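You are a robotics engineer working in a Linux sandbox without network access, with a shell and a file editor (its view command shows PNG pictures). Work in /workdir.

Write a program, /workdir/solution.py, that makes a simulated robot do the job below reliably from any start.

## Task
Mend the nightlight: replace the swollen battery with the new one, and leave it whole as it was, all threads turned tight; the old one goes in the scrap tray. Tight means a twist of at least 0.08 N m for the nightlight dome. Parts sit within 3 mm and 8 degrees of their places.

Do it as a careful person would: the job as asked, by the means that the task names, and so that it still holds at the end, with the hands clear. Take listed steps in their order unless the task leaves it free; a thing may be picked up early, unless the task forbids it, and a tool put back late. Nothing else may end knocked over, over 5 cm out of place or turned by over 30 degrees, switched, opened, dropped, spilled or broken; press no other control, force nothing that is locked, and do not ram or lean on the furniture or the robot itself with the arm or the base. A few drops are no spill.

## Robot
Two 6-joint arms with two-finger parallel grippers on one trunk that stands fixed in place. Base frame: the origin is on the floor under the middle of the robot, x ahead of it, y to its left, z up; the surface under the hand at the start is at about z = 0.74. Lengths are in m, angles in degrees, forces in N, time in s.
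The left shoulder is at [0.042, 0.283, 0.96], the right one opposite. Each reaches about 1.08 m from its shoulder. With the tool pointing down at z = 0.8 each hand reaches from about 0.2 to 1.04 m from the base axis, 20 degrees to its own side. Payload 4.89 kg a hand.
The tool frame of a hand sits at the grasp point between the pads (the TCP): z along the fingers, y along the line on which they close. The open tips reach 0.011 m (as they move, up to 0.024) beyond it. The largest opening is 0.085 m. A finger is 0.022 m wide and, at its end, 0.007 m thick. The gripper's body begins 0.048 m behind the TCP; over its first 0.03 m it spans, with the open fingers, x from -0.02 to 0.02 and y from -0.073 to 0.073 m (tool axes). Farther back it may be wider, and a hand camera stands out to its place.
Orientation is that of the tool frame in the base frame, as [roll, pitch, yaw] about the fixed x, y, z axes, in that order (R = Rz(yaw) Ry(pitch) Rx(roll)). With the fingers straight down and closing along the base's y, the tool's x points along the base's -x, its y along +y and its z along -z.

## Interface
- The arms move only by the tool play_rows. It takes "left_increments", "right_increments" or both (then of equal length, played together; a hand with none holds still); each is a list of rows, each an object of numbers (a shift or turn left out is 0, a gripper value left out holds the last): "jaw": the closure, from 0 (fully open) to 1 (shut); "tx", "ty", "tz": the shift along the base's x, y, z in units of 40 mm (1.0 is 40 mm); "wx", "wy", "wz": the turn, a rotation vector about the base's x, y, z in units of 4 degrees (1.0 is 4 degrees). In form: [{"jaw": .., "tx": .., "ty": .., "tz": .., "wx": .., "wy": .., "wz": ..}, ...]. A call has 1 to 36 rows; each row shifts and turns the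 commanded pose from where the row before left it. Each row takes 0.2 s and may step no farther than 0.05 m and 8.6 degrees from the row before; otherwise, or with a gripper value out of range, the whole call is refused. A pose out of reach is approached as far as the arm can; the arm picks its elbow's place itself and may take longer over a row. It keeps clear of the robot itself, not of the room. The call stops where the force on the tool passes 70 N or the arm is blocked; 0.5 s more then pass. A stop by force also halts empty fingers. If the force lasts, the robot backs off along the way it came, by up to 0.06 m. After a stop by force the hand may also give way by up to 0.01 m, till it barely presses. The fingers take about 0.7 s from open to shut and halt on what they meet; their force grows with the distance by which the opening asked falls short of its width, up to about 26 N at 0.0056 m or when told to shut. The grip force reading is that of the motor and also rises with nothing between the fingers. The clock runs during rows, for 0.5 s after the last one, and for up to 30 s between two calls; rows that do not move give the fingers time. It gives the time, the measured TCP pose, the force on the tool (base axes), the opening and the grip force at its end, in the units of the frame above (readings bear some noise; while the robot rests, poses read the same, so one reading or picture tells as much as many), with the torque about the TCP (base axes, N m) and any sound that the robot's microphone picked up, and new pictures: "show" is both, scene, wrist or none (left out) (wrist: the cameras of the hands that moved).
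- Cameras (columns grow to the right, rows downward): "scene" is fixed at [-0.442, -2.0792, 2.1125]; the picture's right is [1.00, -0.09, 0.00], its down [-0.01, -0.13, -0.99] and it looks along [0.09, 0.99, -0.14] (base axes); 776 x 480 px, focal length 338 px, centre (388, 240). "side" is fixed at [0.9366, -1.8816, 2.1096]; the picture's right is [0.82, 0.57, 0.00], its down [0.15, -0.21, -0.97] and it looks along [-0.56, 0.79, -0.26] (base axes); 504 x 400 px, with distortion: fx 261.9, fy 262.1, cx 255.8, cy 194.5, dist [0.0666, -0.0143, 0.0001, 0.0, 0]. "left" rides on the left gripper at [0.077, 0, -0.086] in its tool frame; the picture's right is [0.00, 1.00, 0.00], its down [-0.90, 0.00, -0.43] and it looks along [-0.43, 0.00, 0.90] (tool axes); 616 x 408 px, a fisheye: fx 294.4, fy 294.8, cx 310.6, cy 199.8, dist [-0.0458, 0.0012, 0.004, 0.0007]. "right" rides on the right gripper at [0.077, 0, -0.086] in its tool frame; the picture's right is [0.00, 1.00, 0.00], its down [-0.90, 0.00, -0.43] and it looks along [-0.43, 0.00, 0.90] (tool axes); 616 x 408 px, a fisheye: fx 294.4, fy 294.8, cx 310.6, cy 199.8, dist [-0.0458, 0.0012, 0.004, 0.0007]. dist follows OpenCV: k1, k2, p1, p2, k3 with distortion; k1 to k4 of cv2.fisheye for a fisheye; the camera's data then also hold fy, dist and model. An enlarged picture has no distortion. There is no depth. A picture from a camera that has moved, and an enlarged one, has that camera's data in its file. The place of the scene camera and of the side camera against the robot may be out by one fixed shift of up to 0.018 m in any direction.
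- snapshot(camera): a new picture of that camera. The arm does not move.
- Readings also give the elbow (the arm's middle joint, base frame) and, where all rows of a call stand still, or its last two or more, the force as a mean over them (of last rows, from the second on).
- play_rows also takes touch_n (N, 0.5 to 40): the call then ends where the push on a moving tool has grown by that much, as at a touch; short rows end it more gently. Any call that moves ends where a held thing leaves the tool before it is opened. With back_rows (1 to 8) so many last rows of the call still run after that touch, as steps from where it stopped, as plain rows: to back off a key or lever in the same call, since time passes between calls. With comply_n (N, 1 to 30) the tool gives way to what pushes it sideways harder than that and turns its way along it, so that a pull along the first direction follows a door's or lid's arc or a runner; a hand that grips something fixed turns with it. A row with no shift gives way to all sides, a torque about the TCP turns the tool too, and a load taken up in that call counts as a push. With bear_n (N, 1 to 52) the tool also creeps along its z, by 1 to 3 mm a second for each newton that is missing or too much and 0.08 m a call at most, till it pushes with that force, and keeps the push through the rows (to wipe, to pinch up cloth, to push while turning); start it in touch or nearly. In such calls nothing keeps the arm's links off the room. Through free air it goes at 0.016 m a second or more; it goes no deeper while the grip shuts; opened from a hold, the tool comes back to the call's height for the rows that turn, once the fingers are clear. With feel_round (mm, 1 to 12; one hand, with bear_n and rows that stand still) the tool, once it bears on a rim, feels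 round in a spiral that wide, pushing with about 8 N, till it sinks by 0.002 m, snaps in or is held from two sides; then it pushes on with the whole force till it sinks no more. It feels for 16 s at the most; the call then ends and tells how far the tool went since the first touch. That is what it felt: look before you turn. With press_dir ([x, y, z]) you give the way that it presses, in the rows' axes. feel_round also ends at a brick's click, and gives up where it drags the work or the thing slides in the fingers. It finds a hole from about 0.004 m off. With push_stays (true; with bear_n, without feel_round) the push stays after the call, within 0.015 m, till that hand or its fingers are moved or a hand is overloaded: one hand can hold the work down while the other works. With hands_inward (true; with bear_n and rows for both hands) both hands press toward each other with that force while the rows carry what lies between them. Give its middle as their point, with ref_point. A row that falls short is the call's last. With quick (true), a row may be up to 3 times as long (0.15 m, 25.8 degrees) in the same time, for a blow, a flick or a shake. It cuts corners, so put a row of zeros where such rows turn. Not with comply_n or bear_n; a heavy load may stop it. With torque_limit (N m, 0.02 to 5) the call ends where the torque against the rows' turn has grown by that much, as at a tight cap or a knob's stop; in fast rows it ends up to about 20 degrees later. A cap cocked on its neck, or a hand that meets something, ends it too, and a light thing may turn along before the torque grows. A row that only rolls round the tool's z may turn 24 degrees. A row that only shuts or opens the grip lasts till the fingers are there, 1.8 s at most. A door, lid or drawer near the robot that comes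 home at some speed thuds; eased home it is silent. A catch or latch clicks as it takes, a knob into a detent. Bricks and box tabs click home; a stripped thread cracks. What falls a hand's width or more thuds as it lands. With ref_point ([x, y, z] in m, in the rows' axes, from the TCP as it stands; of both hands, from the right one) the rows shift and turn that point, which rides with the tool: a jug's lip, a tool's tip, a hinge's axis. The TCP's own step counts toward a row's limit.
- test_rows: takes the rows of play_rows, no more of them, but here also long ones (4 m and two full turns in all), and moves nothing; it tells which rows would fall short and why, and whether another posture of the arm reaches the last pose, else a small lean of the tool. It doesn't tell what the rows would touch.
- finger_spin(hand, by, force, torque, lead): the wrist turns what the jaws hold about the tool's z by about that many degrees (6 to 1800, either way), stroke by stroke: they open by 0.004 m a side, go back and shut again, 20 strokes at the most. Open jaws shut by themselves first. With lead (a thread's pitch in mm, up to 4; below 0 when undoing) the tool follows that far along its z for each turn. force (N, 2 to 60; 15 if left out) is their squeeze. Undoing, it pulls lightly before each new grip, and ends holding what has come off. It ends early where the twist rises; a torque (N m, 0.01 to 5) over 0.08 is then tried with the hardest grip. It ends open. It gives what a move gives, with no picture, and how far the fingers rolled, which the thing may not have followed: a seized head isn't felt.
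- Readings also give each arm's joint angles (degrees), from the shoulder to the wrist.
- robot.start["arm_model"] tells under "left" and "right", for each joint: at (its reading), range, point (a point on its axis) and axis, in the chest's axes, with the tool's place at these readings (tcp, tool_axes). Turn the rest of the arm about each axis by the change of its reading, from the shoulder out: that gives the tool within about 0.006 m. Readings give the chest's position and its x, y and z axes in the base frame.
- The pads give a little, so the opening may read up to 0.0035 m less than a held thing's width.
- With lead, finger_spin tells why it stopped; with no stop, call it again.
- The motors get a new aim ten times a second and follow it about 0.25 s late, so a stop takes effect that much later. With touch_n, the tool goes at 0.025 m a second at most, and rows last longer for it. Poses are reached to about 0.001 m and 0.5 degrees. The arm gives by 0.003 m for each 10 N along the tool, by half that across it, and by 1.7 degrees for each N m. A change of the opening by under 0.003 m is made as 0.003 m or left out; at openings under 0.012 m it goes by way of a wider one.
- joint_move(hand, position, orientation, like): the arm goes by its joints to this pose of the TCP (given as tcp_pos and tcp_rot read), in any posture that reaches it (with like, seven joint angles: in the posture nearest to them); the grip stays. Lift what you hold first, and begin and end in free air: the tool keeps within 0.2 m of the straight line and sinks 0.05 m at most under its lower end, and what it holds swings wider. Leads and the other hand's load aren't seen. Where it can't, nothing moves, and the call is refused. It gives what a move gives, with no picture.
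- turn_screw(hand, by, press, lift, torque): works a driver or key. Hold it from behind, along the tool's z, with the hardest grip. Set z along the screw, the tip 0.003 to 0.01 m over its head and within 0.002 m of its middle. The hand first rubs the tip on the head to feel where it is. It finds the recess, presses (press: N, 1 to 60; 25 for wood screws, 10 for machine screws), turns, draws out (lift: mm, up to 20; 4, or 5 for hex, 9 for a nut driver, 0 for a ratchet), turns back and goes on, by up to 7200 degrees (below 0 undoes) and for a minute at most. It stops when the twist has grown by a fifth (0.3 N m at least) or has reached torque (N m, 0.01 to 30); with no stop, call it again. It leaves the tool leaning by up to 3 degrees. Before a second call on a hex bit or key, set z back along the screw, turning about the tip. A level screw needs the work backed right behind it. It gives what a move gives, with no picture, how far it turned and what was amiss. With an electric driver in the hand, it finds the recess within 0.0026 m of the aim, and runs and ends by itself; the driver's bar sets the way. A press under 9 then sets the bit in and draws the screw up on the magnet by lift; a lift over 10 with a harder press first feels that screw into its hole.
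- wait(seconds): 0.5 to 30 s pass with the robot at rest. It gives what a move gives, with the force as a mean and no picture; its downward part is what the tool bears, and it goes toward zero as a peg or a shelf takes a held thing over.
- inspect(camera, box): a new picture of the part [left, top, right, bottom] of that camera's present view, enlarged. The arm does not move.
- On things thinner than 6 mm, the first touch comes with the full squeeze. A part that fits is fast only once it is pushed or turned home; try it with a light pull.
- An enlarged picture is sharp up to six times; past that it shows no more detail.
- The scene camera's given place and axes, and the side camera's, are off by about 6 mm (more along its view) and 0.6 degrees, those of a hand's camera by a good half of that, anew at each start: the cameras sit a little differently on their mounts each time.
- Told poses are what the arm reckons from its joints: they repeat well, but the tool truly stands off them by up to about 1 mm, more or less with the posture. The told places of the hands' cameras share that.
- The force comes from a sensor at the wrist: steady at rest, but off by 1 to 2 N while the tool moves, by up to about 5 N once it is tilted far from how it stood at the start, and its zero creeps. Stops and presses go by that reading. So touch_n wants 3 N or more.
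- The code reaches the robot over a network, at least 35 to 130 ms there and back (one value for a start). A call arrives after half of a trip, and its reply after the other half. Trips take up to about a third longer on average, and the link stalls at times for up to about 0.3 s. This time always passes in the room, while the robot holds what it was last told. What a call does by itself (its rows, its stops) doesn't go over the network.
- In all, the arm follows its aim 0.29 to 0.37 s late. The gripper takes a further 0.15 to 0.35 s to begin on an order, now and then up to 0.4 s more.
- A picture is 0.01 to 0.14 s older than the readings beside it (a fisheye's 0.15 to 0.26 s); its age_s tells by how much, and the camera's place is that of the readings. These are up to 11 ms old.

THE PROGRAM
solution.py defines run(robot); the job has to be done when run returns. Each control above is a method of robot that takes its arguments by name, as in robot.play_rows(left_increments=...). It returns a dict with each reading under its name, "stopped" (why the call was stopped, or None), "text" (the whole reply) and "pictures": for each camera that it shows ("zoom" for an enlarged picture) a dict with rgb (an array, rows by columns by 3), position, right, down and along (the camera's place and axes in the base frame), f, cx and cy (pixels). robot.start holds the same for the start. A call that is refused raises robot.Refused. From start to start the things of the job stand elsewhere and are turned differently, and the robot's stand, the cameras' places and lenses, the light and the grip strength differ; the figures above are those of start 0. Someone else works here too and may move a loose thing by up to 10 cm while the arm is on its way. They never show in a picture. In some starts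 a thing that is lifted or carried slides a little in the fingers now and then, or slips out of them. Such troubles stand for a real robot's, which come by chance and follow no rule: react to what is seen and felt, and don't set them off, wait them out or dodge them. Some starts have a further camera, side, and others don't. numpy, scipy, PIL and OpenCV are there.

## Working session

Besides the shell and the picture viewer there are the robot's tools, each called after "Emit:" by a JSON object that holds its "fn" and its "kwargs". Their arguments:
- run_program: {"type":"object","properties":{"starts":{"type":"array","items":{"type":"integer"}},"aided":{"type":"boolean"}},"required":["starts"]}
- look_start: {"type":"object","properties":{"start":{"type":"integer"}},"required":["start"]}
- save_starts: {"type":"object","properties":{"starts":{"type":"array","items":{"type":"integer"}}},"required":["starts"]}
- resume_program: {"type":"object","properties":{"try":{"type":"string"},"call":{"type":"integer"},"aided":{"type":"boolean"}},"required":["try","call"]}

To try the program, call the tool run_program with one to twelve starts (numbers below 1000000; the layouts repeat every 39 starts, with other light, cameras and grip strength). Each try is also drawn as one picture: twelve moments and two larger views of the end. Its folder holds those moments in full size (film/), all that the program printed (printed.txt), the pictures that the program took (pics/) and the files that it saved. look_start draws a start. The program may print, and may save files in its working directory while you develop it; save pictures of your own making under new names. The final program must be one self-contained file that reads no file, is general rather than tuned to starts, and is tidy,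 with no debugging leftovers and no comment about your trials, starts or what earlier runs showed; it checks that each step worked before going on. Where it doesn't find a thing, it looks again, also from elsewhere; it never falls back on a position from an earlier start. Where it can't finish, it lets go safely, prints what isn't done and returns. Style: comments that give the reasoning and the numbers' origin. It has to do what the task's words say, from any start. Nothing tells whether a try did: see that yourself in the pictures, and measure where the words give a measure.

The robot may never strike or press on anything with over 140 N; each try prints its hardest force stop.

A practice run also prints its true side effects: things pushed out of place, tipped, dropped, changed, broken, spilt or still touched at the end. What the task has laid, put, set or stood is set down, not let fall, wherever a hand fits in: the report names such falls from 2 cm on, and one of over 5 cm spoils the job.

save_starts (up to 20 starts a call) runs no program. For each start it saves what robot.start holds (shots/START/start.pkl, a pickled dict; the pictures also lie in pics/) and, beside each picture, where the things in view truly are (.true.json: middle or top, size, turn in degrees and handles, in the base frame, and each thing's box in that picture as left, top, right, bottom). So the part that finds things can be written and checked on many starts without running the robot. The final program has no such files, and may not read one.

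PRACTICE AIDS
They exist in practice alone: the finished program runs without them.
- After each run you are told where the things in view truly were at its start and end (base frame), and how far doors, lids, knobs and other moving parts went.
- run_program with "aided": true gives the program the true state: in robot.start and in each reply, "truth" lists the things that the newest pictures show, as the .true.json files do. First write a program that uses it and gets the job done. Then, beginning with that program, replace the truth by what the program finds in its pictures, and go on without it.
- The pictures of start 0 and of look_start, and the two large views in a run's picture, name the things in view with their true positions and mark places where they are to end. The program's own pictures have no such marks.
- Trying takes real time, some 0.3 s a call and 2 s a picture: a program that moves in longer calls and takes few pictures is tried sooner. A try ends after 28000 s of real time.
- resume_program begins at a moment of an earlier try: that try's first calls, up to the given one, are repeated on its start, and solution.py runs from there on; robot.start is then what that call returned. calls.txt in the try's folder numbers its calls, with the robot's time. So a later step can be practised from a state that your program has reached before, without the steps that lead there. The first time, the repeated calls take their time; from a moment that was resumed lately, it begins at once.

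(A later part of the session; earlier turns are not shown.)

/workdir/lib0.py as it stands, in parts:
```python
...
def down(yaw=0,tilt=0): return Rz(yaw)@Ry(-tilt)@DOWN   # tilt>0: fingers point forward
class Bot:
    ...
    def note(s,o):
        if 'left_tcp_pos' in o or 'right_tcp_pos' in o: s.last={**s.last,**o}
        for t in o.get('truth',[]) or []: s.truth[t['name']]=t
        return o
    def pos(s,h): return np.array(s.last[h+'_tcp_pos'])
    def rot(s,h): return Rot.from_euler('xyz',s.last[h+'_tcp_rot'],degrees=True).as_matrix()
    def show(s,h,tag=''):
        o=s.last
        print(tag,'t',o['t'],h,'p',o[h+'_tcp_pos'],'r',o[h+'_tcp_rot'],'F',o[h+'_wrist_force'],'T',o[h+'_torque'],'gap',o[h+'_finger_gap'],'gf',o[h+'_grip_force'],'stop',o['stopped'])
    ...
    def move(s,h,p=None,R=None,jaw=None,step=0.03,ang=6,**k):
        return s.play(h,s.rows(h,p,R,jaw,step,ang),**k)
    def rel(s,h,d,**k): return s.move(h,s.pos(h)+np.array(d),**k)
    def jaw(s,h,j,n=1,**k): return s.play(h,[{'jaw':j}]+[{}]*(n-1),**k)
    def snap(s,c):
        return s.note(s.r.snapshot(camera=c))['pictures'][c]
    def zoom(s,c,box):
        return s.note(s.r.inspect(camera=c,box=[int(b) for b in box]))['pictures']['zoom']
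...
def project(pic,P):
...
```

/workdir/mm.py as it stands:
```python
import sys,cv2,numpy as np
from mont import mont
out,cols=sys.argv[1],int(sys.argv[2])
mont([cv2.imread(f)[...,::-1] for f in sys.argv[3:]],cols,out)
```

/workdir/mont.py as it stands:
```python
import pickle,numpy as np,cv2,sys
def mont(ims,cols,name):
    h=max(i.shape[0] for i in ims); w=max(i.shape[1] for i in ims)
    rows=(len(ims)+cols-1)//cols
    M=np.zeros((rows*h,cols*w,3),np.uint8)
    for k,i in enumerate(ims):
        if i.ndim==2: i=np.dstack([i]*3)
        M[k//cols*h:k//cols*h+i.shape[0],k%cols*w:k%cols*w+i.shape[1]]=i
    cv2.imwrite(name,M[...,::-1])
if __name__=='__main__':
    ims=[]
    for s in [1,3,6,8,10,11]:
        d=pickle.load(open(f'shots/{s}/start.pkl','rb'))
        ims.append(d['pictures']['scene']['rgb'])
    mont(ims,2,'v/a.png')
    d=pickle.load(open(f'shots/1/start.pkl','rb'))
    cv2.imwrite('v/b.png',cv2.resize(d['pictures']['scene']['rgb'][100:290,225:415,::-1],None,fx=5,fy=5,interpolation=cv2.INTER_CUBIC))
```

```bash
cd /workdir; head -8 runs/006_start0/printed.txt; cat runs/006_start0/calls.txt; python3 mm.py v/a.png 3 $(ls runs/006_start0/pics/*.png | grep -v 000_)
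```

```text
 t 2.9 left p [0.713, -0.0058, 0.8666] r [179.9, 34.8, 162.1] F [0.9, 0.6, 1.2] T [-0.02, 0.17, -0.03] gap 0.0724 gf 0.0 stop None
 t 4.1 left p [0.7305, -0.0112, 0.8037] r [179.9, 34.9, 162.1] F [1.1, 0.1, 1.3] T [0.06, 0.17, 0.02] gap 0.0724 gf 0.1 stop None
 t 6.8 left p [0.7575, -0.0205, 0.7621] r [-179.7, 35.3, 161.9] F [1.3, 0.0, 1.6] T [0.06, 0.22, 0.04] gap 0.0724 gf 0.1 stop None
 t 8.9 left p [0.7574, -0.0201, 0.7649] r [180.0, 35.6, 161.9] F [0.8, 3.5, 5.1] T [-0.09, 0.06, 0.06] gap 0.0439 gf 26.0 stop None
 t 12.0 right p [0.8232, -0.0412, 0.9498] r [-179.9, -0.1, -180.0] F [-0.7, 0.4, 0.4] T [-0.05, -0.1, 0.01] gap 0.059 gf 0.1 stop None
 t 14.7 right p [0.8242, -0.0421, 0.9004] r [180.0, 0.0, -180.0] F [-0.3, -0.6, 0.3] T [0.08, -0.04, 0.01] gap 0.059 gf 0.1 stop None
 t 16.2 right p [0.8244, -0.042, 0.9031] r [180.0, 0.2, 179.9] F [-1.6, -0.3, 5.8] T [0.1, -0.14, 0.03] gap 0.032 gf 26.2 stop None
t: 48.6
1 2.9 s play_rows
2 4.1 s play_rows
3 4.2 s snapshot
4 6.8 s play_rows
5 6.9 s snapshot
6 8.9 s play_rows
7 12.0 s play_rows
8 12.0 s snapshot
9 14.7 s play_rows
10 14.7 s snapshot
11 16.2 s play_rows
12 16.2 s snapshot
13 16.3 s inspect
14 48.6 s finger_spin
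15 48.6 s snapshot
16 48.7 s snapshot
17 72.3 s finger_spin
18 72.4 s snapshot
19 72.5 s snapshot
```

View /workdir/v/a.png

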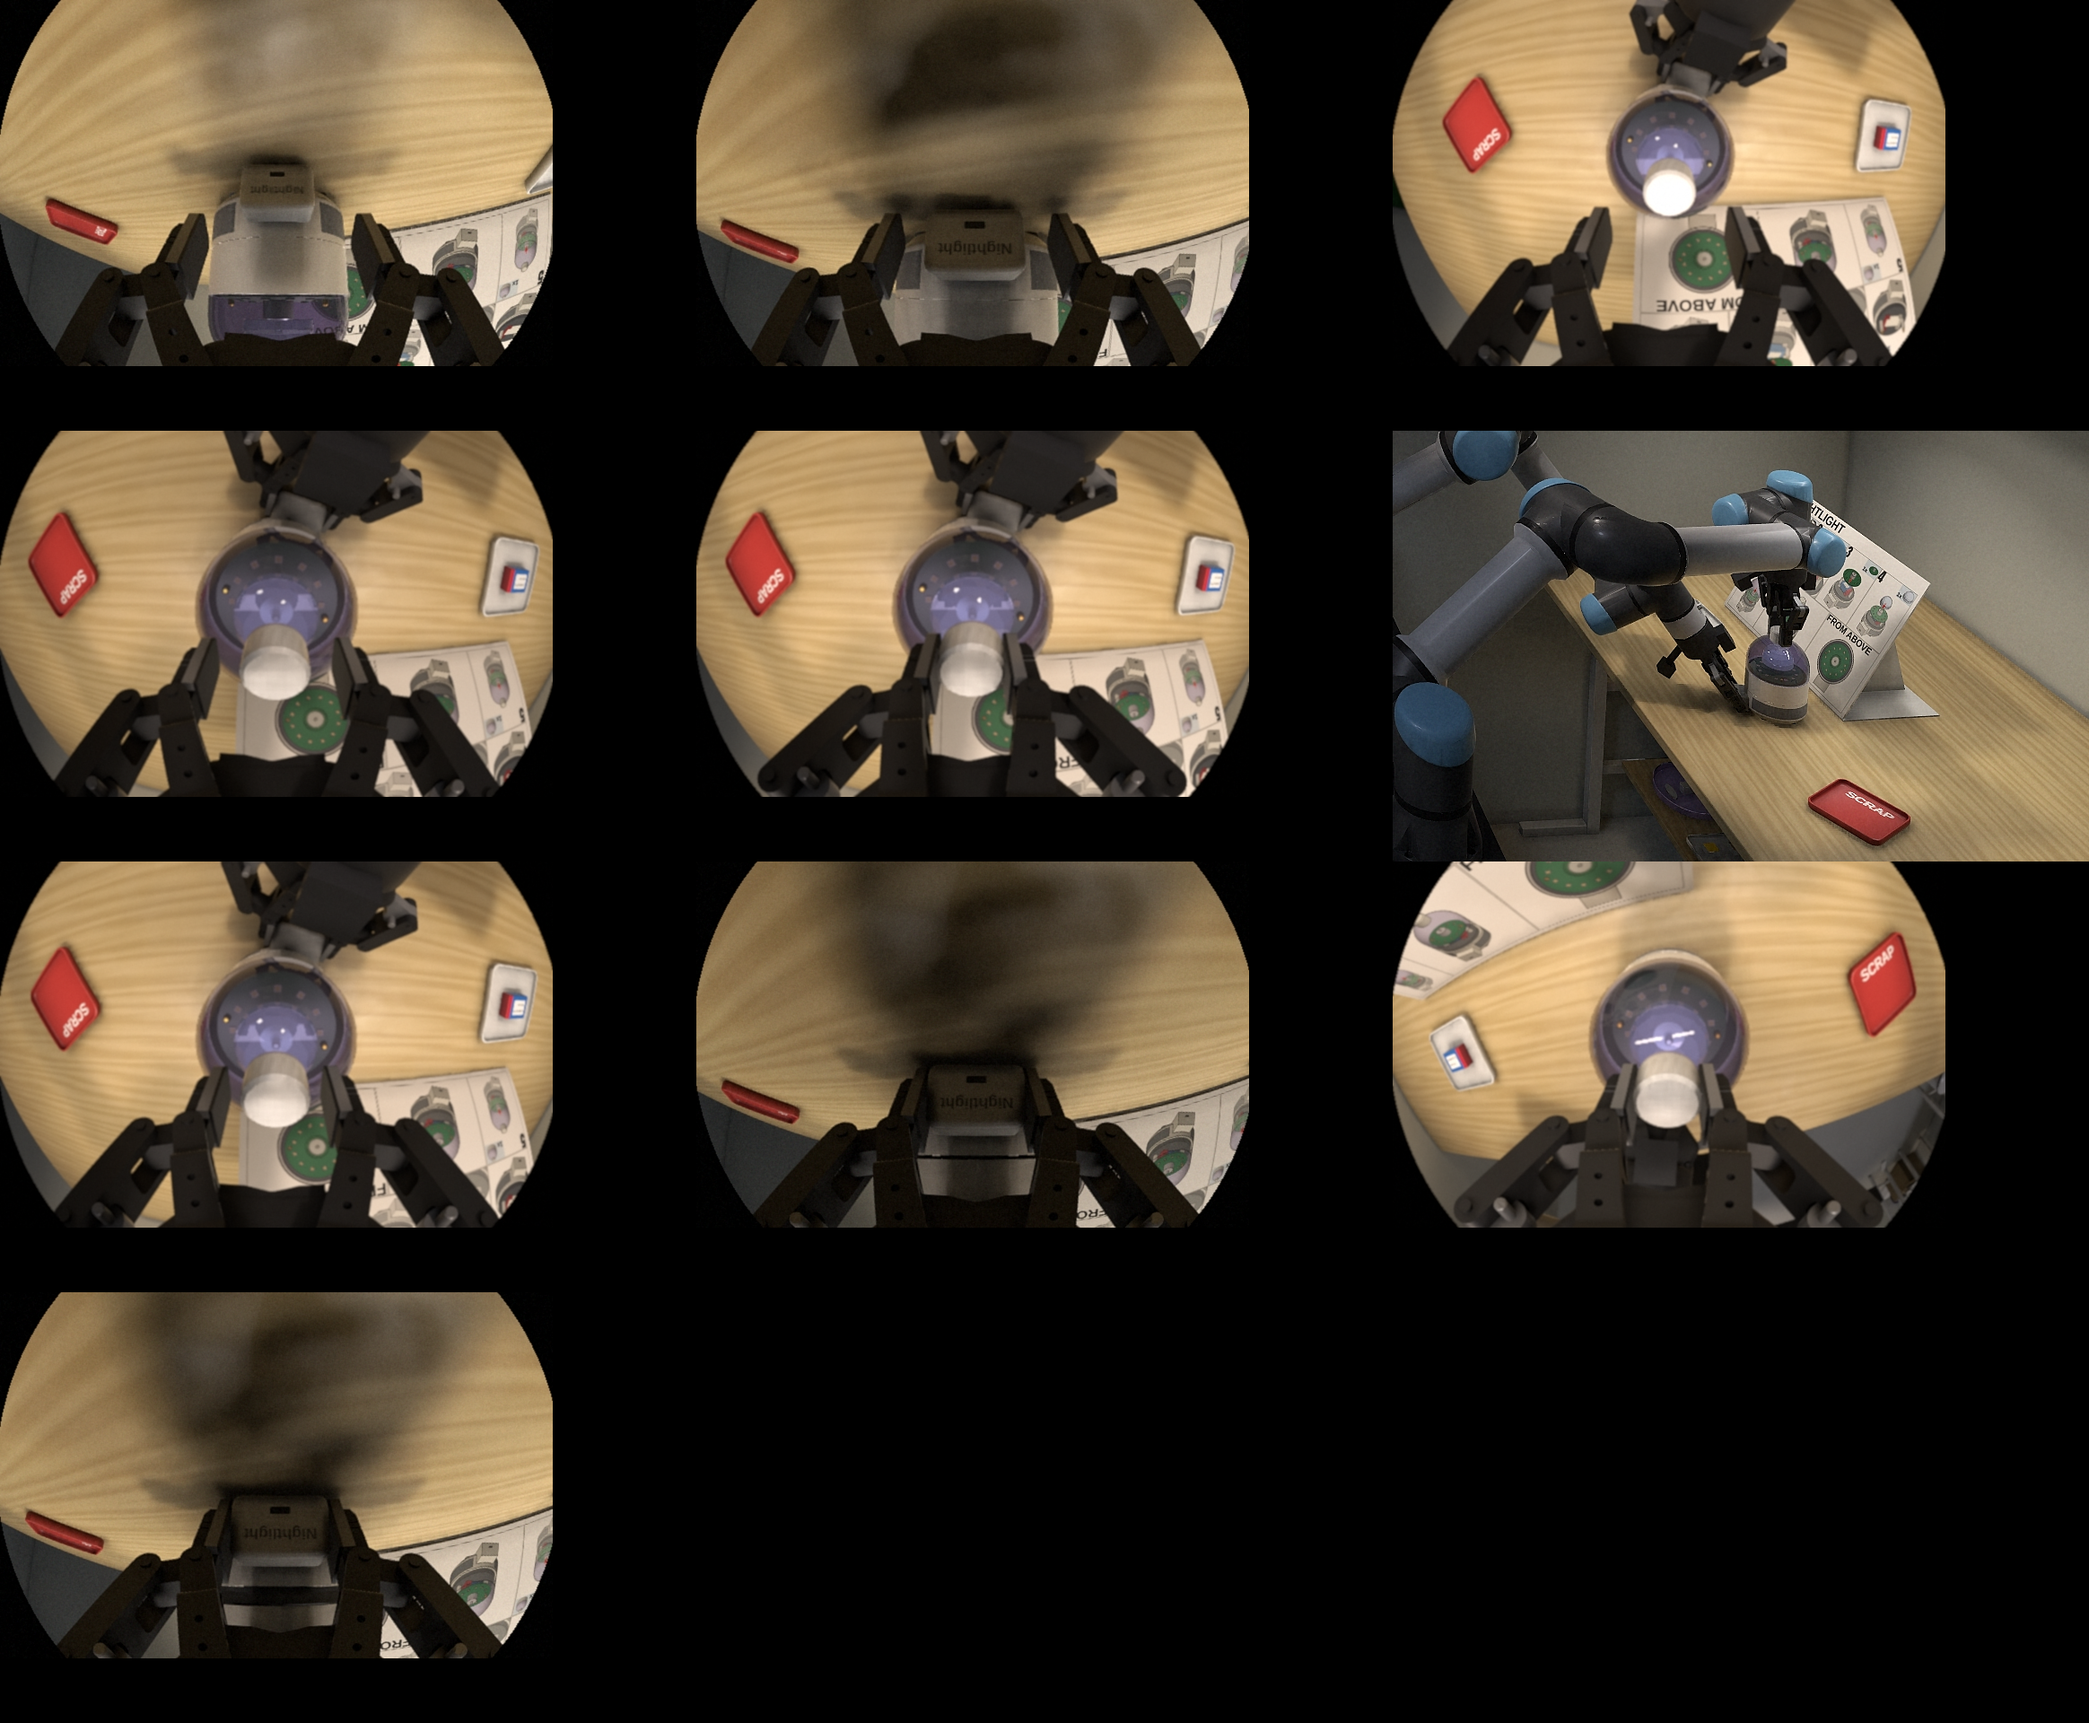

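View /workdir/runs/006_start0/film.png

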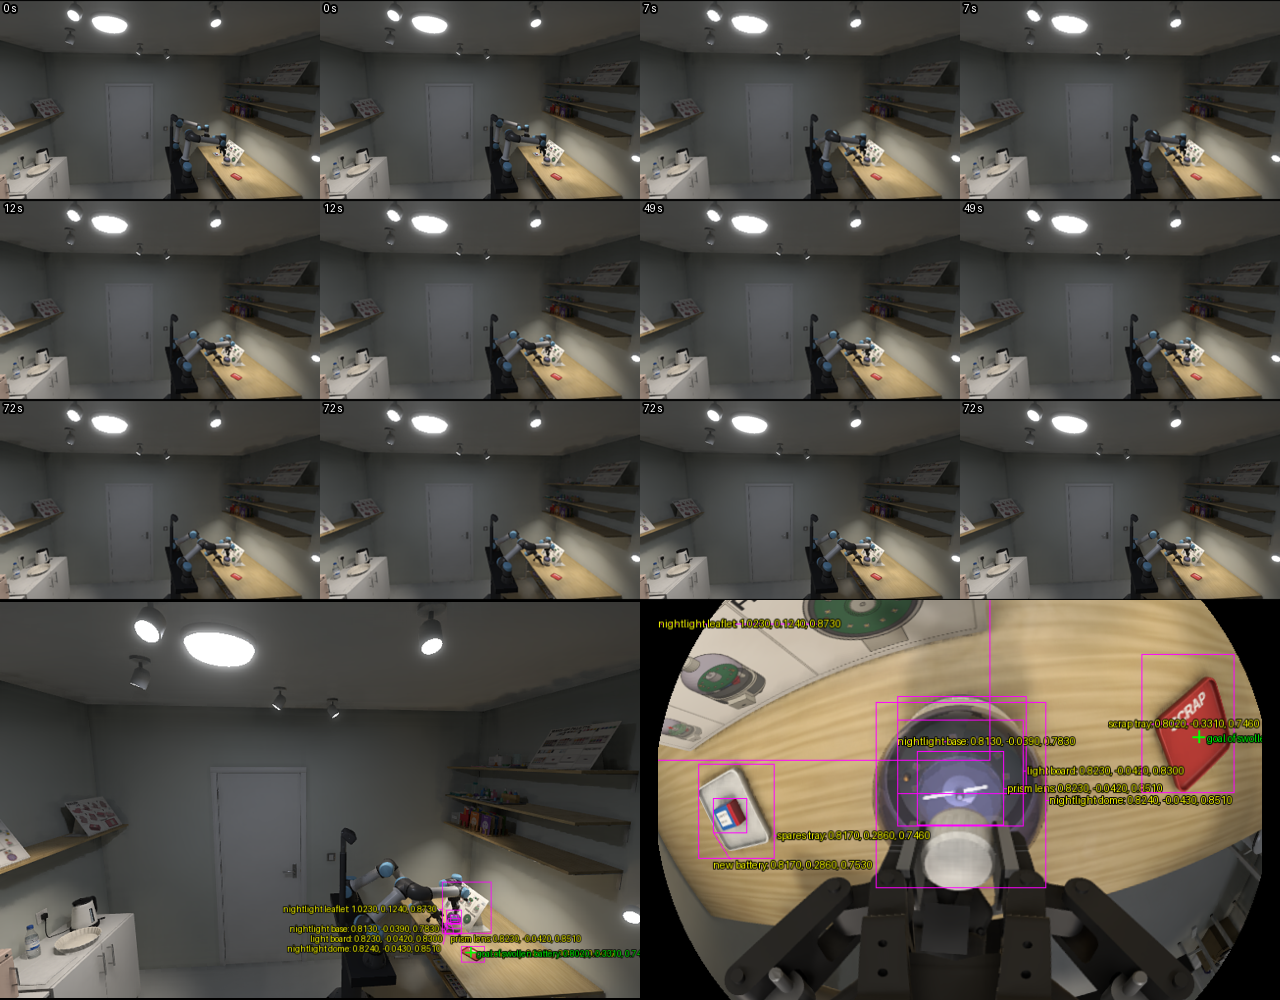

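```bash
cd /workdir; cat > e1.py <<'E'
def T(b,*names):
    for n in names:
        t=b.truth.get(n); 
        if t: print('   ',n,t['centre'],t['size'],t['yaw'],t['tilt'],t['foot_top_z'])
def run(robot):
    b=Bot(robot)
    b.note(robot.wait(seconds=0.5))
    D=np.array([0.8235,-0.042,0])
    p=b.pos('right'); b.show('right')
    b.rel('right',[0,0,0.02],step=0.004); b.show('right')
    b.rel('right',[0,0,0.075],step=0.015); b.show('right'); b.snap('right'); T(b,'nightlight dome')
    b.move('right',[0.68,-0.25,1.0],down(90)); b.show('right')
    b.move('right',[0.68,-0.25,0.88],down(0)); b.show('right')
    b.move('right',[0.68,-0.25,0.85],touch_n=4,step=0.002); b.show('right'); 
    b.jaw('right',0.3); b.rel('right',[0,0,0.07]); b.snap('right');T(b,'nightlight dome')
    b.move('right',[0.8,-0.1,0.95],jaw=0); 
    b.move('right',[D[0],D[1],0.92],down(-18)); p=b.snap('right'); u=project(p,[D[0],D[1],0.83])[0]; b.zoom('right',[u[0]-110,u[1]-110,u[0]+110,u[1]+110])
    b.move('right',[D[0],D[1],0.853],touch_n=4); b.show('right')
    b.jaw('right',1); b.show('right'); b.snap('right');T(b,'prism lens','light board')
    for i in range(6):
        b.rel('right',[0,0,0.002]); b.show('right')
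    b.snap('right');T(b,'prism lens','light board','nightlight base')
    b.rel('right',[0,0,0.03]); b.show('right')
    b.snap('right');T(b,'prism lens','light board','nightlight base')
E
cat lib0.py e1.py > solution.py
```

```text
(no output)
```

Emit:
{"fn": "resume_program", "kwargs": {"try": "runs/006_start0", "call": 19, "aided": true}}

```text
start 0: the program ran to its end; ended at 105 s after 26 calls; force stops 0; side effects: lamp base is still touched; lamp lens is still touched; picture: runs/007_start0/film.png
truly, at the start (base frame, m): nightlight base middle [0.814, -0.039, 0.782], turned -108.0 degrees; prism lens middle [0.824, -0.042, 0.851], turned -108.0 degrees; new battery middle [0.817, 0.286, 0.753], turned -87.0 degrees; light board middle [0.824, -0.042, 0.83], turned -108.0 degrees; nightlight dome middle [0.824, -0.042, 0.842], turned -108.0 degrees; lamp scrap top [0.802, -0.331, 0.744], turned -62.0 degrees; scrap tray middle [0.802, -0.331, 0.746], turned -62.0 degrees; spares tray middle [0.817, 0.286, 0.746], turned -87.0 degrees
truly, at the end (base frame, m): nightlight base middle [0.813, -0.039, 0.783], turned -108.0 degrees; prism lens middle [0.823, -0.042, 0.893], turned -108.0 degrees; new battery middle [0.817, 0.286, 0.753], turned -87.0 degrees; light board middle [0.823, -0.042, 0.83], turned -108.0 degrees; nightlight dome middle [0.68, -0.25, 0.799], turned -107.0 degrees; lamp scrap top [0.802, -0.331, 0.744], turned -62.0 degrees; nightlight leaflet middle [1.023, 0.124, 0.873], turned -89.0 degrees; spares tray middle [0.817, 0.286, 0.746], turned -87.0 degrees; scrap tray middle [0.802, -0.331, 0.746], turned -62.0 degrees
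992] r [179.9, -0.3, -89.8] F [0.2, -0.4, -0.6] T [0.08, 0.03, 0.0] gap 0.0317 gf 25.9 stop None
 t 84.4 right p [0.68, -0.2496, 0.8815] r [-179.6, 0.3, -180.0] F [-0.7, -0.6, -0.8] T [0.09, -0.09, 0.01] gap 0.0317 gf 25.7 stop None
 t 87.5 right p [0.6806, -0.2498, 0.8609] r [-179.7, 0.2, -179.9] F [0.1, -0.4, -0.4] T [0.08, -0.01, 0.01] gap 0.0317 gf 25.6 stop stopped in row 13 (right hand): the force on the tool changed by as much as was asked; the commanded pose now lies on the row's line, as far along as the tool got
    nightlight dome [0.68, -0.25, 0.799] [0.108, 0.108, 0.119] -107.0 0 [0.74, 0.859]
 t 97.0 right p [0.8236, -0.0424, 0.8528] r [179.6, 0.0, 162.4] F [-0.5, -0.3, 0.0] T [0.04, -0.06, 0.01] gap 0.0853 gf 0.0 stop None
 t 99.0 right p [0.8236, -0.0424, 0.853] r [179.6, 0.0, 162.4] F [-0.4, 0.1, 0.3] T [-0.03, -0.05, 0.01] gap 0.054 gf 25.5 stop None
    prism lens [0.823, -0.042, 0.851] [0.054, 0.054, 0.032] -108.0 1 [0.835, 0.867]
    light board [0.823, -0.042, 0.83] [0.088, 0.088, 0.028] -108.0 0 [0.816, 0.844]
 t 99.9 right p [0.8235, -0.0422, 0.855] r [179.6, 0.0, 162.4] F [0.0, -0.1, 0.0] T [0.01, 0.0, 0.0] gap 0.054 gf 25.4 stop None
 t 100.8 right p [0.8237, -0.0421, 0.8569] r [179.6, 0.0, 162.4] F [-0.7, -0.8, -0.5] T [0.11, -0.09, 0.0] gap 0.054 gf 25.3 stop None
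 t 101.6 right p [0.8236, -0.0421, 0.8588] r [179.6, 0.0, 162.4] F [-0.4, -0.6, -0.3] T [0.08, -0.06, 0.01] gap 0.054 gf 25.4 stop None
 t 102.5 right p [0.8236, -0.0424, 0.8607] r [179.6, 0.0, 162.4] F [-0.5, 0.6, -0.2] T [-0.07, -0.05, 0.0] gap 0.054 gf 25.7 stop None
 t 103.3 right p [0.8237, -0.0421, 0.8627] r [179.6, 0.0, 162.4] F [-0.6, -0.4, -0.9] T [0.07, -0.08, -0.01] gap 0.054 gf 25.8 stop None
 t 104.2 right p [0.8233, -0.0422, 0.8646] r [179.6, 0.0, 162.4] F [-0.4, -0.2, -0.7] T [0.03, -0.05, 0.0] gap 0.054 gf 25.1 stop None
    prism lens [0.823, -0.042, 0.863] [0.054, 0.054, 0.032] -108.0 1 [0.847, 0.879]
    light board [0.823, -0.042, 0.83] [0.088, 0.088, 0.028] -108.0 0 [0.816, 0.844]
    nightlight base [0.813, -0.039, 0.783] [0.108, 0.13, 0.085] -108.0 0 [0.74, 0.825]
 t 105.3 right p [0.8236, -0.0422, 0.8948] r [179.6, -0.1, 162.4] F [0.4, -1.1, -1.3] T [0.16, 0.06, 0.0] gap 0.054 gf 25.5 stop None
    prism lens [0.823, -0.042, 0.893] [0.054, 0.054, 0.032] -108.0 1 [0.877, 0.909]
    light board [0.823, -0.042, 0.83] [0.088, 0.088, 0.028] -108.0 0 [0.816, 0.844]
    nightlight base [0.813, -0.039, 0.783] [0.108, 0.13, 0.085] -108.0 0 [0.74, 0.825]
```

```bash
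cd /workdir; head -5 runs/007_start0/printed.txt; tail -8 runs/007_start0/calls.txt; ls runs/007_start0/pics; python3 mm.py v/a.png 2 $(ls runs/007_start0/pics/*.png | tail -7 | sed -n '1p;4p;5p;7p')
```

```text
 t 73.5 right p [0.8241, -0.0425, 0.9127] r [179.9, 0.0, -11.1] F [-0.2, -0.8, -0.4] T [0.12, -0.03, -0.01] gap 0.0317 gf 25.4 stop None
 t 75.4 right p [0.824, -0.0424, 0.9332] r [179.9, 0.0, -11.1] F [-0.5, -0.7, -0.7] T [0.11, -0.07, 0.0] gap 0.0317 gf 25.9 stop None
 t 77.0 right p [0.8245, -0.0425, 1.008] r [179.9, 0.0, -11.1] F [-0.3, -0.4, -1.1] T [0.06, -0.05, 0.0] gap 0.0317 gf 25.4 stop None
    nightlight dome [0.824, -0.043, 0.947] [0.108, 0.108, 0.119] 62.0 0 [0.887, 1.007]
 t 80.5 right p [0.6794, -0.2499, 0.9992] r [179.9, -0.3, -89.8] F [0.2, -0.4, -0.6] T [0.08, 0.03, 0.0] gap 0.0317 gf 25.9 stop None
38 100.8 s play_rows
39 101.6 s play_rows
40 102.5 s play_rows
41 103.3 s play_rows
42 104.2 s play_rows
43 104.2 s snapshot
44 105.3 s play_rows
45 105.3 s snapshot
024_left.json
024_left.png
028_right.json
028_right.png
036_right.json
036_right.png
040_right.json
040_right.png
041_zoom.json
041_zoom.png
045_right.json
045_right.png
052_right.json
052_right.png
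055_right.json
055_right.png
```

View /workdir/v/a.png

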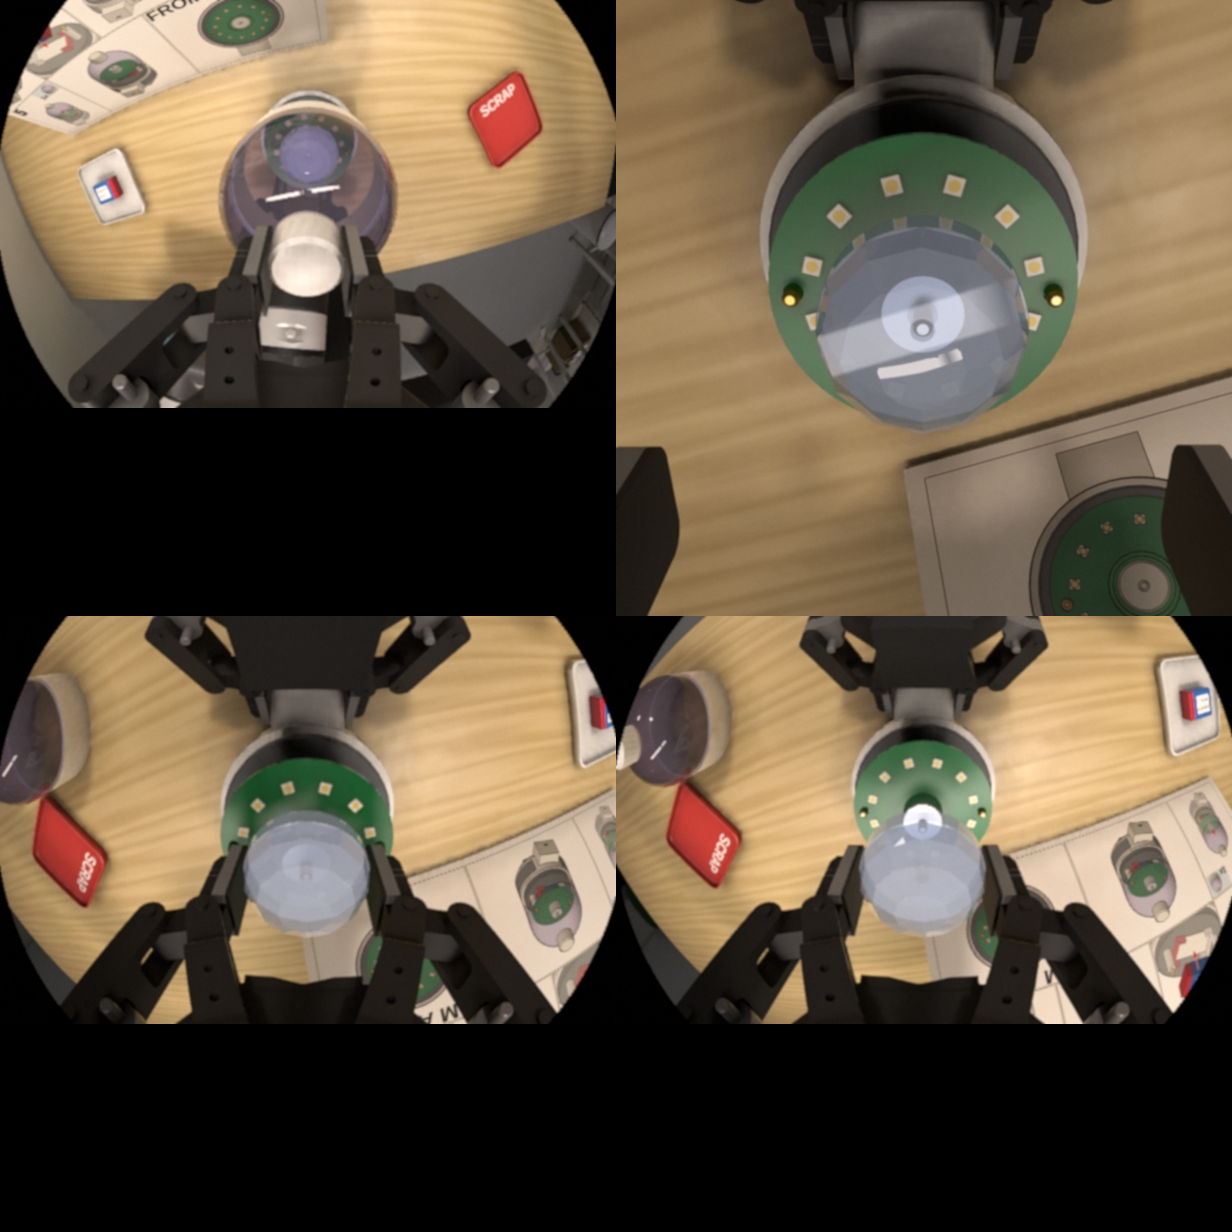

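```bash
cd /workdir; cat >> lib0.py <<'E'
def T(b,*names):
    for n in names:
        t=b.truth.get(n); 
        if t: print('   ',n,t['centre'],t['size'],t['yaw'],t['tilt'],t['foot_top_z'])
def zat(b,h,P,w=110):
    p=b.snap(h); u=project(p,P)[0]; return b.zoom(h,[max(0,u[0]-w),max(0,u[1]-w),min(616,u[0]+w),min(408,u[1]+w)])
E
cat > e1.py <<'E'
def run(robot):
    b=Bot(robot)
    b.note(robot.wait(seconds=0.5))
    D=np.array([0.8235,-0.042,0])
    b.move('right',[0.81,-0.19,0.89]); b.move('right',[0.81,-0.19,0.77],down(90)); 
    b.move('right',[0.81,-0.19,0.75],touch_n=4,step=0.002); b.show('right'); 
    b.jaw('right',0.1); b.rel('right',[0,0,0.07]); zat(b,'right',[0.81,-0.19,0.75]);T(b,'prism lens')
    b.move('right',[0.81,-0.19,0.9],down(0)); b.move('right',[D[0],D[1],0.88],down(-18),jaw=0.5); zat(b,'right',[D[0],D[1],0.83])
    b.move('right',[D[0],D[1],0.8435],touch_n=4); b.show('right')
    b.jaw('right',1); b.show('right'); b.snap('right');T(b,'light board')
    for i in range(5):
        b.rel('right',[0,0,0.002]); b.show('right')
    b.rel('right',[0,0,0.03]); b.show('right')
    b.snap('right');T(b,'light board','nightlight base')
    b.move('right',[0.93,-0.19,0.88]); b.move('right',[0.93,-0.19,0.78]); 
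    b.move('right',[0.93,-0.19,0.76],touch_n=4,step=0.002); b.show('right'); 
    b.jaw('right',0.4); b.rel('right',[0,0,0.07]); zat(b,'right',[0.93,-0.19,0.75]);T(b,'light board')
    b.move('right',[0.9,-0.15,0.88]); b.move('right',[D[0],D[1],0.88],down(-18),jaw=0.2); zat(b,'right',[D[0],D[1],0.80])
    b.move('right',[D[0]-0.04,D[1]-0.06,0.86],down(40,25)); zat(b,'right',[D[0],D[1],0.80])
    print(b.truth)
E
cat lib0.py e1.py > solution.py
```

```text
(no output)
```

Emit:
{"fn": "resume_program", "kwargs": {"try": "runs/007_start0", "call": 45, "aided": true}}

```text
start 0: the program ran to its end; ended at 147 s after 36 calls; force stops 0; side effects: lamp base is still touched; picture: runs/008_start0/film.png
truly, at the start (base frame, m): nightlight base middle [0.814, -0.039, 0.782], turned -108.0 degrees; prism lens middle [0.824, -0.042, 0.851], turned -108.0 degrees; new battery middle [0.817, 0.286, 0.753], turned -87.0 degrees; light board middle [0.824, -0.042, 0.83], turned -108.0 degrees; nightlight dome middle [0.824, -0.042, 0.842], turned -108.0 degrees; lamp scrap top [0.802, -0.331, 0.744], turned -62.0 degrees; scrap tray middle [0.802, -0.331, 0.746], turned -62.0 degrees; spares tray middle [0.817, 0.286, 0.746], turned -87.0 degrees
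truly, at the end (base frame, m): nightlight base middle [0.813, -0.039, 0.783], turned -108.0 degrees; prism lens middle [0.81, -0.191, 0.756], turned -7.0 degrees; new battery middle [0.817, 0.286, 0.753], turned -87.0 degrees; light board middle [0.93, -0.19, 0.754], turned -108.0 degrees; nightlight dome middle [0.68, -0.25, 0.799], turned -107.0 degrees; swollen battery middle [0.823, -0.042, 0.802], turned -108.0 degrees; lamp scrap top [0.802, -0.331, 0.744], turned -62.0 degrees; scrap tray middle [0.802, -0.331, 0.746], turned -62.0 degrees; nightlight leaflet middle [1.023, 0.124, 0.873], turned -89.0 degrees; spares tray middle [0.817, 0.286, 0.746], turned -87.0 degrees
0.8234, -0.0424, 0.8509] r [179.8, -0.3, 161.7] F [-0.3, -1.0, -0.1] T [0.14, -0.03, 0.0] gap 0.0241 gf 26.0 stop None
 t 131.2 right p [0.8233, -0.0423, 0.8528] r [179.8, -0.3, 161.7] F [0.0, -0.7, -0.4] T [0.11, 0.02, -0.01] gap 0.0241 gf 26.0 stop None
 t 132.2 right p [0.8234, -0.0422, 0.8839] r [179.8, -0.3, 161.7] F [-0.5, -0.6, -0.4] T [0.1, -0.07, 0.01] gap 0.0241 gf 25.7 stop None
    light board [0.823, -0.042, 0.87] [0.088, 0.088, 0.028] -108.0 0 [0.856, 0.884]
    nightlight base [0.813, -0.039, 0.783] [0.108, 0.13, 0.085] -108.0 0 [0.74, 0.825]
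 t 138.2 right p [0.9304, -0.19, 0.7673] r [179.8, -0.3, 161.7] F [-0.8, 0.0, 0.5] T [0.01, -0.09, 0.01] gap 0.0241 gf 25.9 stop stopped in row 10 (right hand): the force on the tool changed by as much as was asked; the commanded pose now lies on the row's line, as far along as the tool got
    light board [0.93, -0.19, 0.754] [0.088, 0.088, 0.028] -108.0 0 [0.74, 0.768]
{'nightlight base': {'name': 'nightlight base', 'centre': [0.813, -0.039, 0.783], 'size': [0.108, 0.13, 0.085], 'yaw': -108.0, 'tilt': 0, 'foot_top_z': [0.74, 0.825]}, 'prism lens': {'name': 'prism lens', 'centre': [0.81, -0.191, 0.756], 'size': [0.054, 0.054, 0.032], 'yaw': -7.0, 'tilt': 0, 'foot_top_z': [0.74, 0.772]}, 'new battery': {'name': 'new battery', 'centre': [0.817, 0.286, 0.753], 'size': [0.05, 0.034, 0.018], 'yaw': -87.0, 'tilt': 0, 'foot_top_z': [0.744, 0.762]}, 'light board': {'name': 'light board', 'centre': [0.93, -0.19, 0.754], 'size': [0.088, 0.088, 0.028], 'yaw': -108.0, 'tilt': 0, 'foot_top_z': [0.74, 0.768]}, 'nightlight dome': {'name': 'nightlight dome', 'centre': [0.68, -0.25, 0.799], 'size': [0.108, 0.108, 0.119], 'yaw': -107.0, 'tilt': 0, 'foot_top_z': [0.74, 0.859]}, 'lamp scrap': {'name': 'lamp scrap', 'top': [0.802, -0.331, 0.744], 'size': [0.114, 0.104], 'yaw': -62.0}, 'nightlight leaflet': {'name': 'nightlight leaflet', 'centre': [1.023, 0.124, 0.873], 'size': [0.42, 0.193, 0.265], 'yaw': -89.0, 'tilt': 0, 'foot_top_z': [0.74, 1.005]}, 'spares tray': {'name': 'spares tray', 'centre': [0.817, 0.286, 0.746], 'size': [0.12, 0.11, 0.013], 'yaw': -87.0, 'tilt': 0, 'foot_top_z': [0.74, 0.753]}, 'scrap tray': {'name': 'scrap tray', 'centre': [0.802, -0.331, 0.746], 'size': [0.12, 0.11, 0.013], 'yaw': -62.0, 'tilt': 0, 'foot_top_z': [0.74, 0.753]}, 'swollen battery': {'name': 'swollen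 battery', 'centre': [0.823, -0.042, 0.802], 'size': [0.05, 0.034, 0.018], 'yaw': -108.0, 'tilt': 0, 'foot_top_z': [0.793, 0.811]}}
```

```bash
cd /workdir; head -9 runs/008_start0/printed.txt; tail -3 runs/008_start0/calls.txt; python3 mm.py v/a.png 3 $(ls runs/008_start0/pics/*zoom.png) $(ls runs/008_start0/pics/*right.png | sed -n 5p)
```

```text
 t 114.3 right p [0.8099, -0.19, 0.7609] r [-179.9, 0.3, -90.3] F [0.2, 0.1, 1.0] T [-0.01, 0.04, 0.03] gap 0.0536 gf 25.2 stop stopped in row 7 (right hand): the force on the tool changed by as much as was asked; the commanded pose now lies on the row's line, as far along as the tool got
    prism lens [0.81, -0.191, 0.756] [0.054, 0.054, 0.032] -7.0 0 [0.74, 0.772]
 t 124.8 right p [0.8227, -0.0426, 0.8433] r [179.8, -0.3, 161.7] F [-0.1, 0.0, 0.1] T [0.0, -0.01, 0.02] gap 0.0425 gf 0.1 stop None
 t 126.9 right p [0.8228, -0.0422, 0.8436] r [179.8, -0.3, 161.7] F [0.9, 0.3, 0.2] T [0.11, -0.06, -0.01] gap 0.0241 gf 26.0 stop None
    light board [0.823, -0.042, 0.83] [0.088, 0.088, 0.028] -108.0 0 [0.816, 0.844]
 t 127.8 right p [0.8228, -0.0422, 0.8436] r [179.8, -0.3, 161.7] F [0.2, -0.2, -3.8] T [0.1, -0.09, -0.01] gap 0.0241 gf 26.1 stop None
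 t 128.6 right p [0.8233, -0.0425, 0.8471] r [179.8, -0.3, 161.7] F [0.2, -0.1, -0.6] T [0.02, 0.03, 0.01] gap 0.0241 gf 25.8 stop None
 t 129.5 right p [0.8233, -0.0422, 0.8491] r [179.8, -0.3, 161.7] F [0.0, -0.3, 0.2] T [0.05, 0.01, 0.01] gap 0.0241 gf 25.6 stop None
 t 130.3 right p [0.8234, -0.0424, 0.8509] r [179.8, -0.3, 161.7] F [-0.3, -1.0, -0.1] T [0.14, -0.03, 0.0] gap 0.0241 gf 26.0 stop None
79 146.9 s play_rows
80 146.9 s snapshot
81 147.0 s inspect
```

View /workdir/v/a.png

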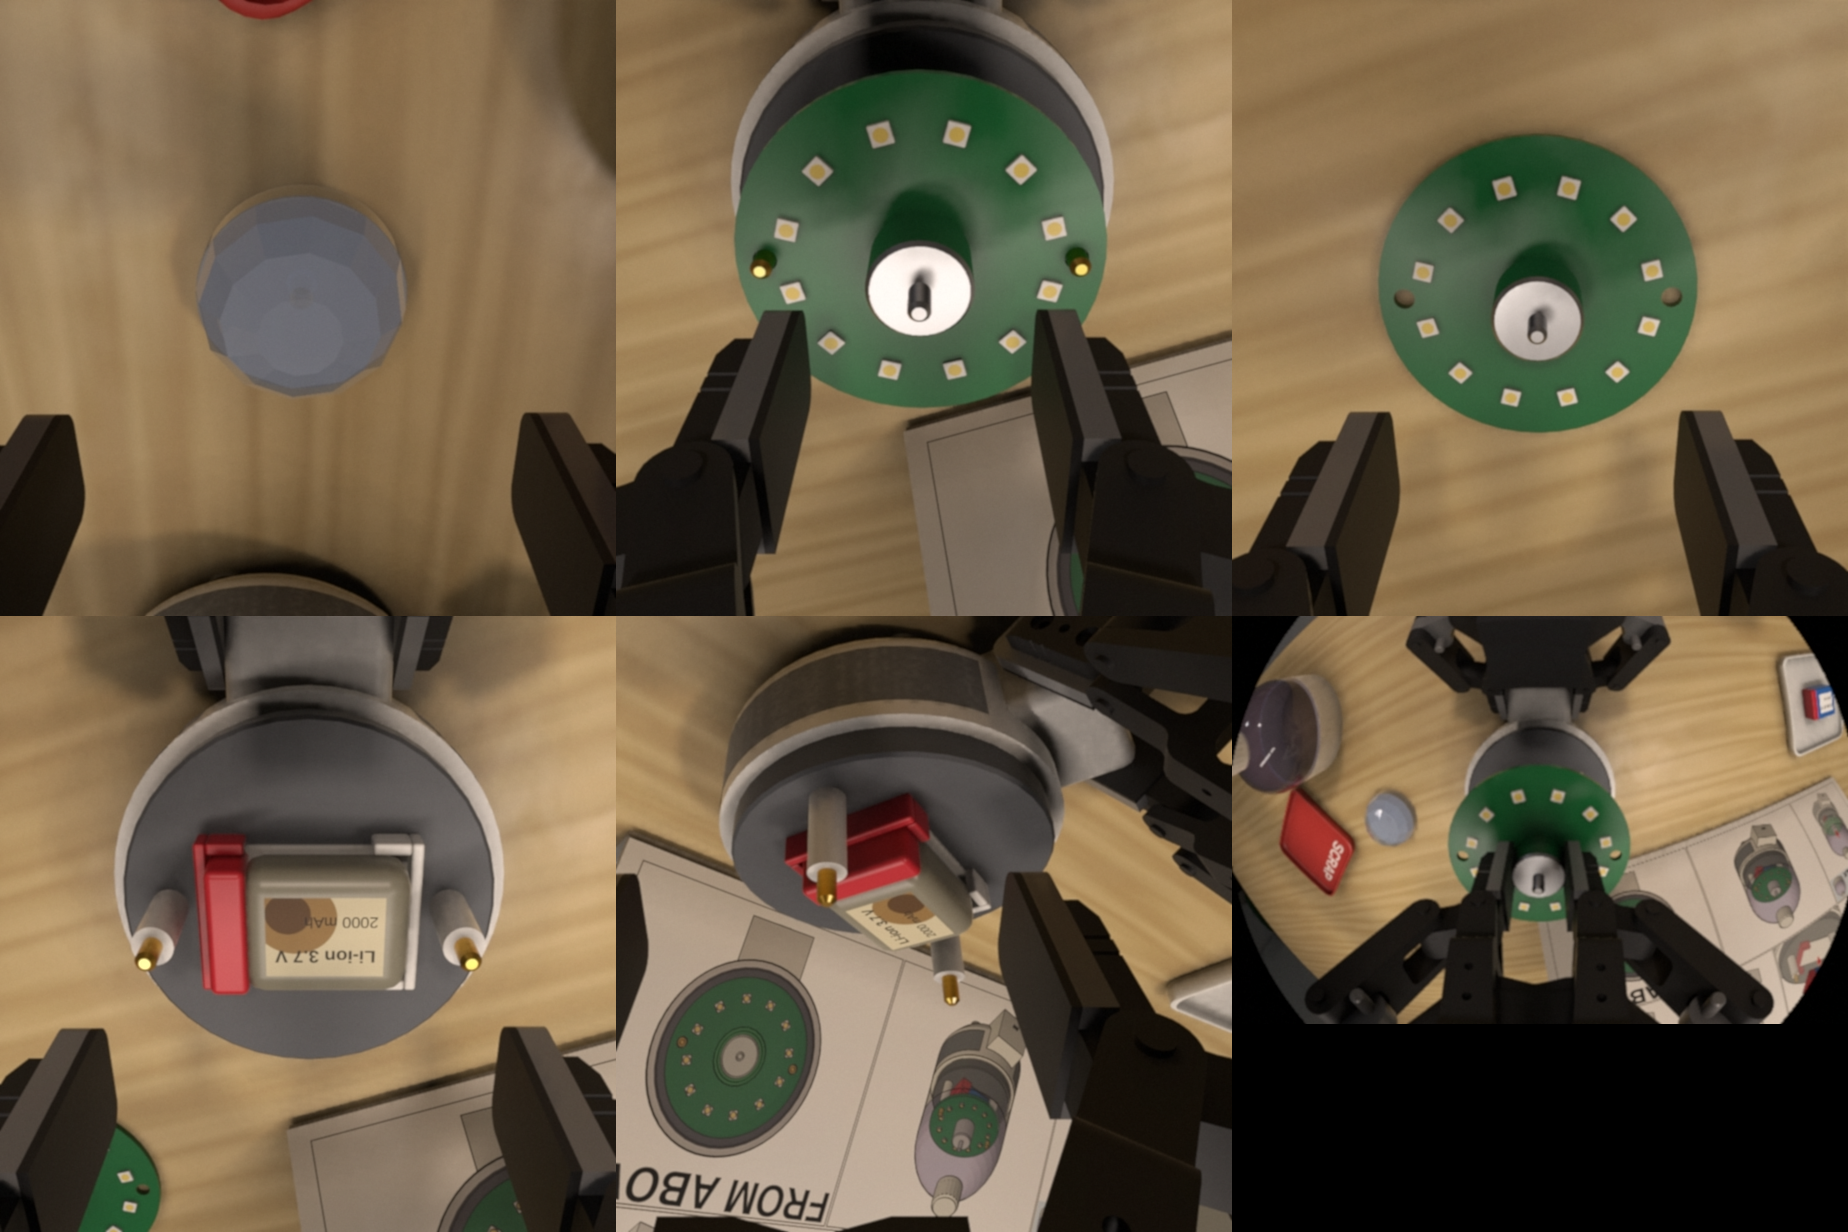

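```bash
cd /workdir; cat > e1.py <<'E'
def run(robot):
    b=Bot(robot)
    b.note(robot.wait(seconds=0.5))
    D=np.array([0.8234,-0.042,0])
    b.move('right',[D[0],D[1],0.88],down(0)); b.move('right',[D[0],D[1],0.87],down(72),jaw=0.35); zat(b,'right',[D[0],D[1],0.80])
    b.move('right',[D[0],D[1],0.82],touch_n=4); b.show('right')
    b.jaw('right',1); b.show('right'); T(b,'swollen battery')
    for i in range(6):
        b.rel('right',[0,0,0.002]); b.show('right')
    b.rel('right',[0,0,0.04]); b.show('right')
    zat(b,'right',[D[0],D[1],0.80]);T(b,'swollen battery','nightlight base')
    b.move('right',[0.802,-0.331,0.88]);b.move('right',[0.802,-0.331,0.78]);
    b.move('right',[0.802,-0.331,0.76],touch_n=4,step=0.002); b.show('right'); 
    b.jaw('right',0.35); b.rel('right',[0,0,0.07]); zat(b,'right',[0.802,-0.331,0.75]);T(b,'swollen battery')
    b.move('right',[0.82,-0.2,0.9]); b.move('right',[D[0],D[1],0.87],down(72),jaw=0.35); zat(b,'right',[D[0],D[1],0.80])
    b.move('right',[D[0],D[1],0.87],down(-18),jaw=0.35); zat(b,'right',[D[0],D[1],0.80])
    b.move('right',[0.82,-0.2,0.95]);
    b.jaw('left',0.1); b.move('left',b.pos('left')-b.rot('left')[:,2]*0.08); b.move('left',[0.7,0.2,0.9],down(0))
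    b.move('left',[0.817,0.286,0.85],down(3-90),jaw=0.35); zat(b,'left',[0.817,0.286,0.76])
    b.move('left',[0.817,0.286,0.771],touch_n=4); b.show('left'); b.jaw('left',1); b.show('left')
    b.rel('left',[0,0,0.1]); b.show('left'); b.move('left',[D[0],D[1],0.87],down(-108)); zat(b,'left',[D[0],D[1],0.82]); T(b,'new battery','nightlight base')
E
cat lib0.py e1.py > solution.py
```

```text
(no output)
```

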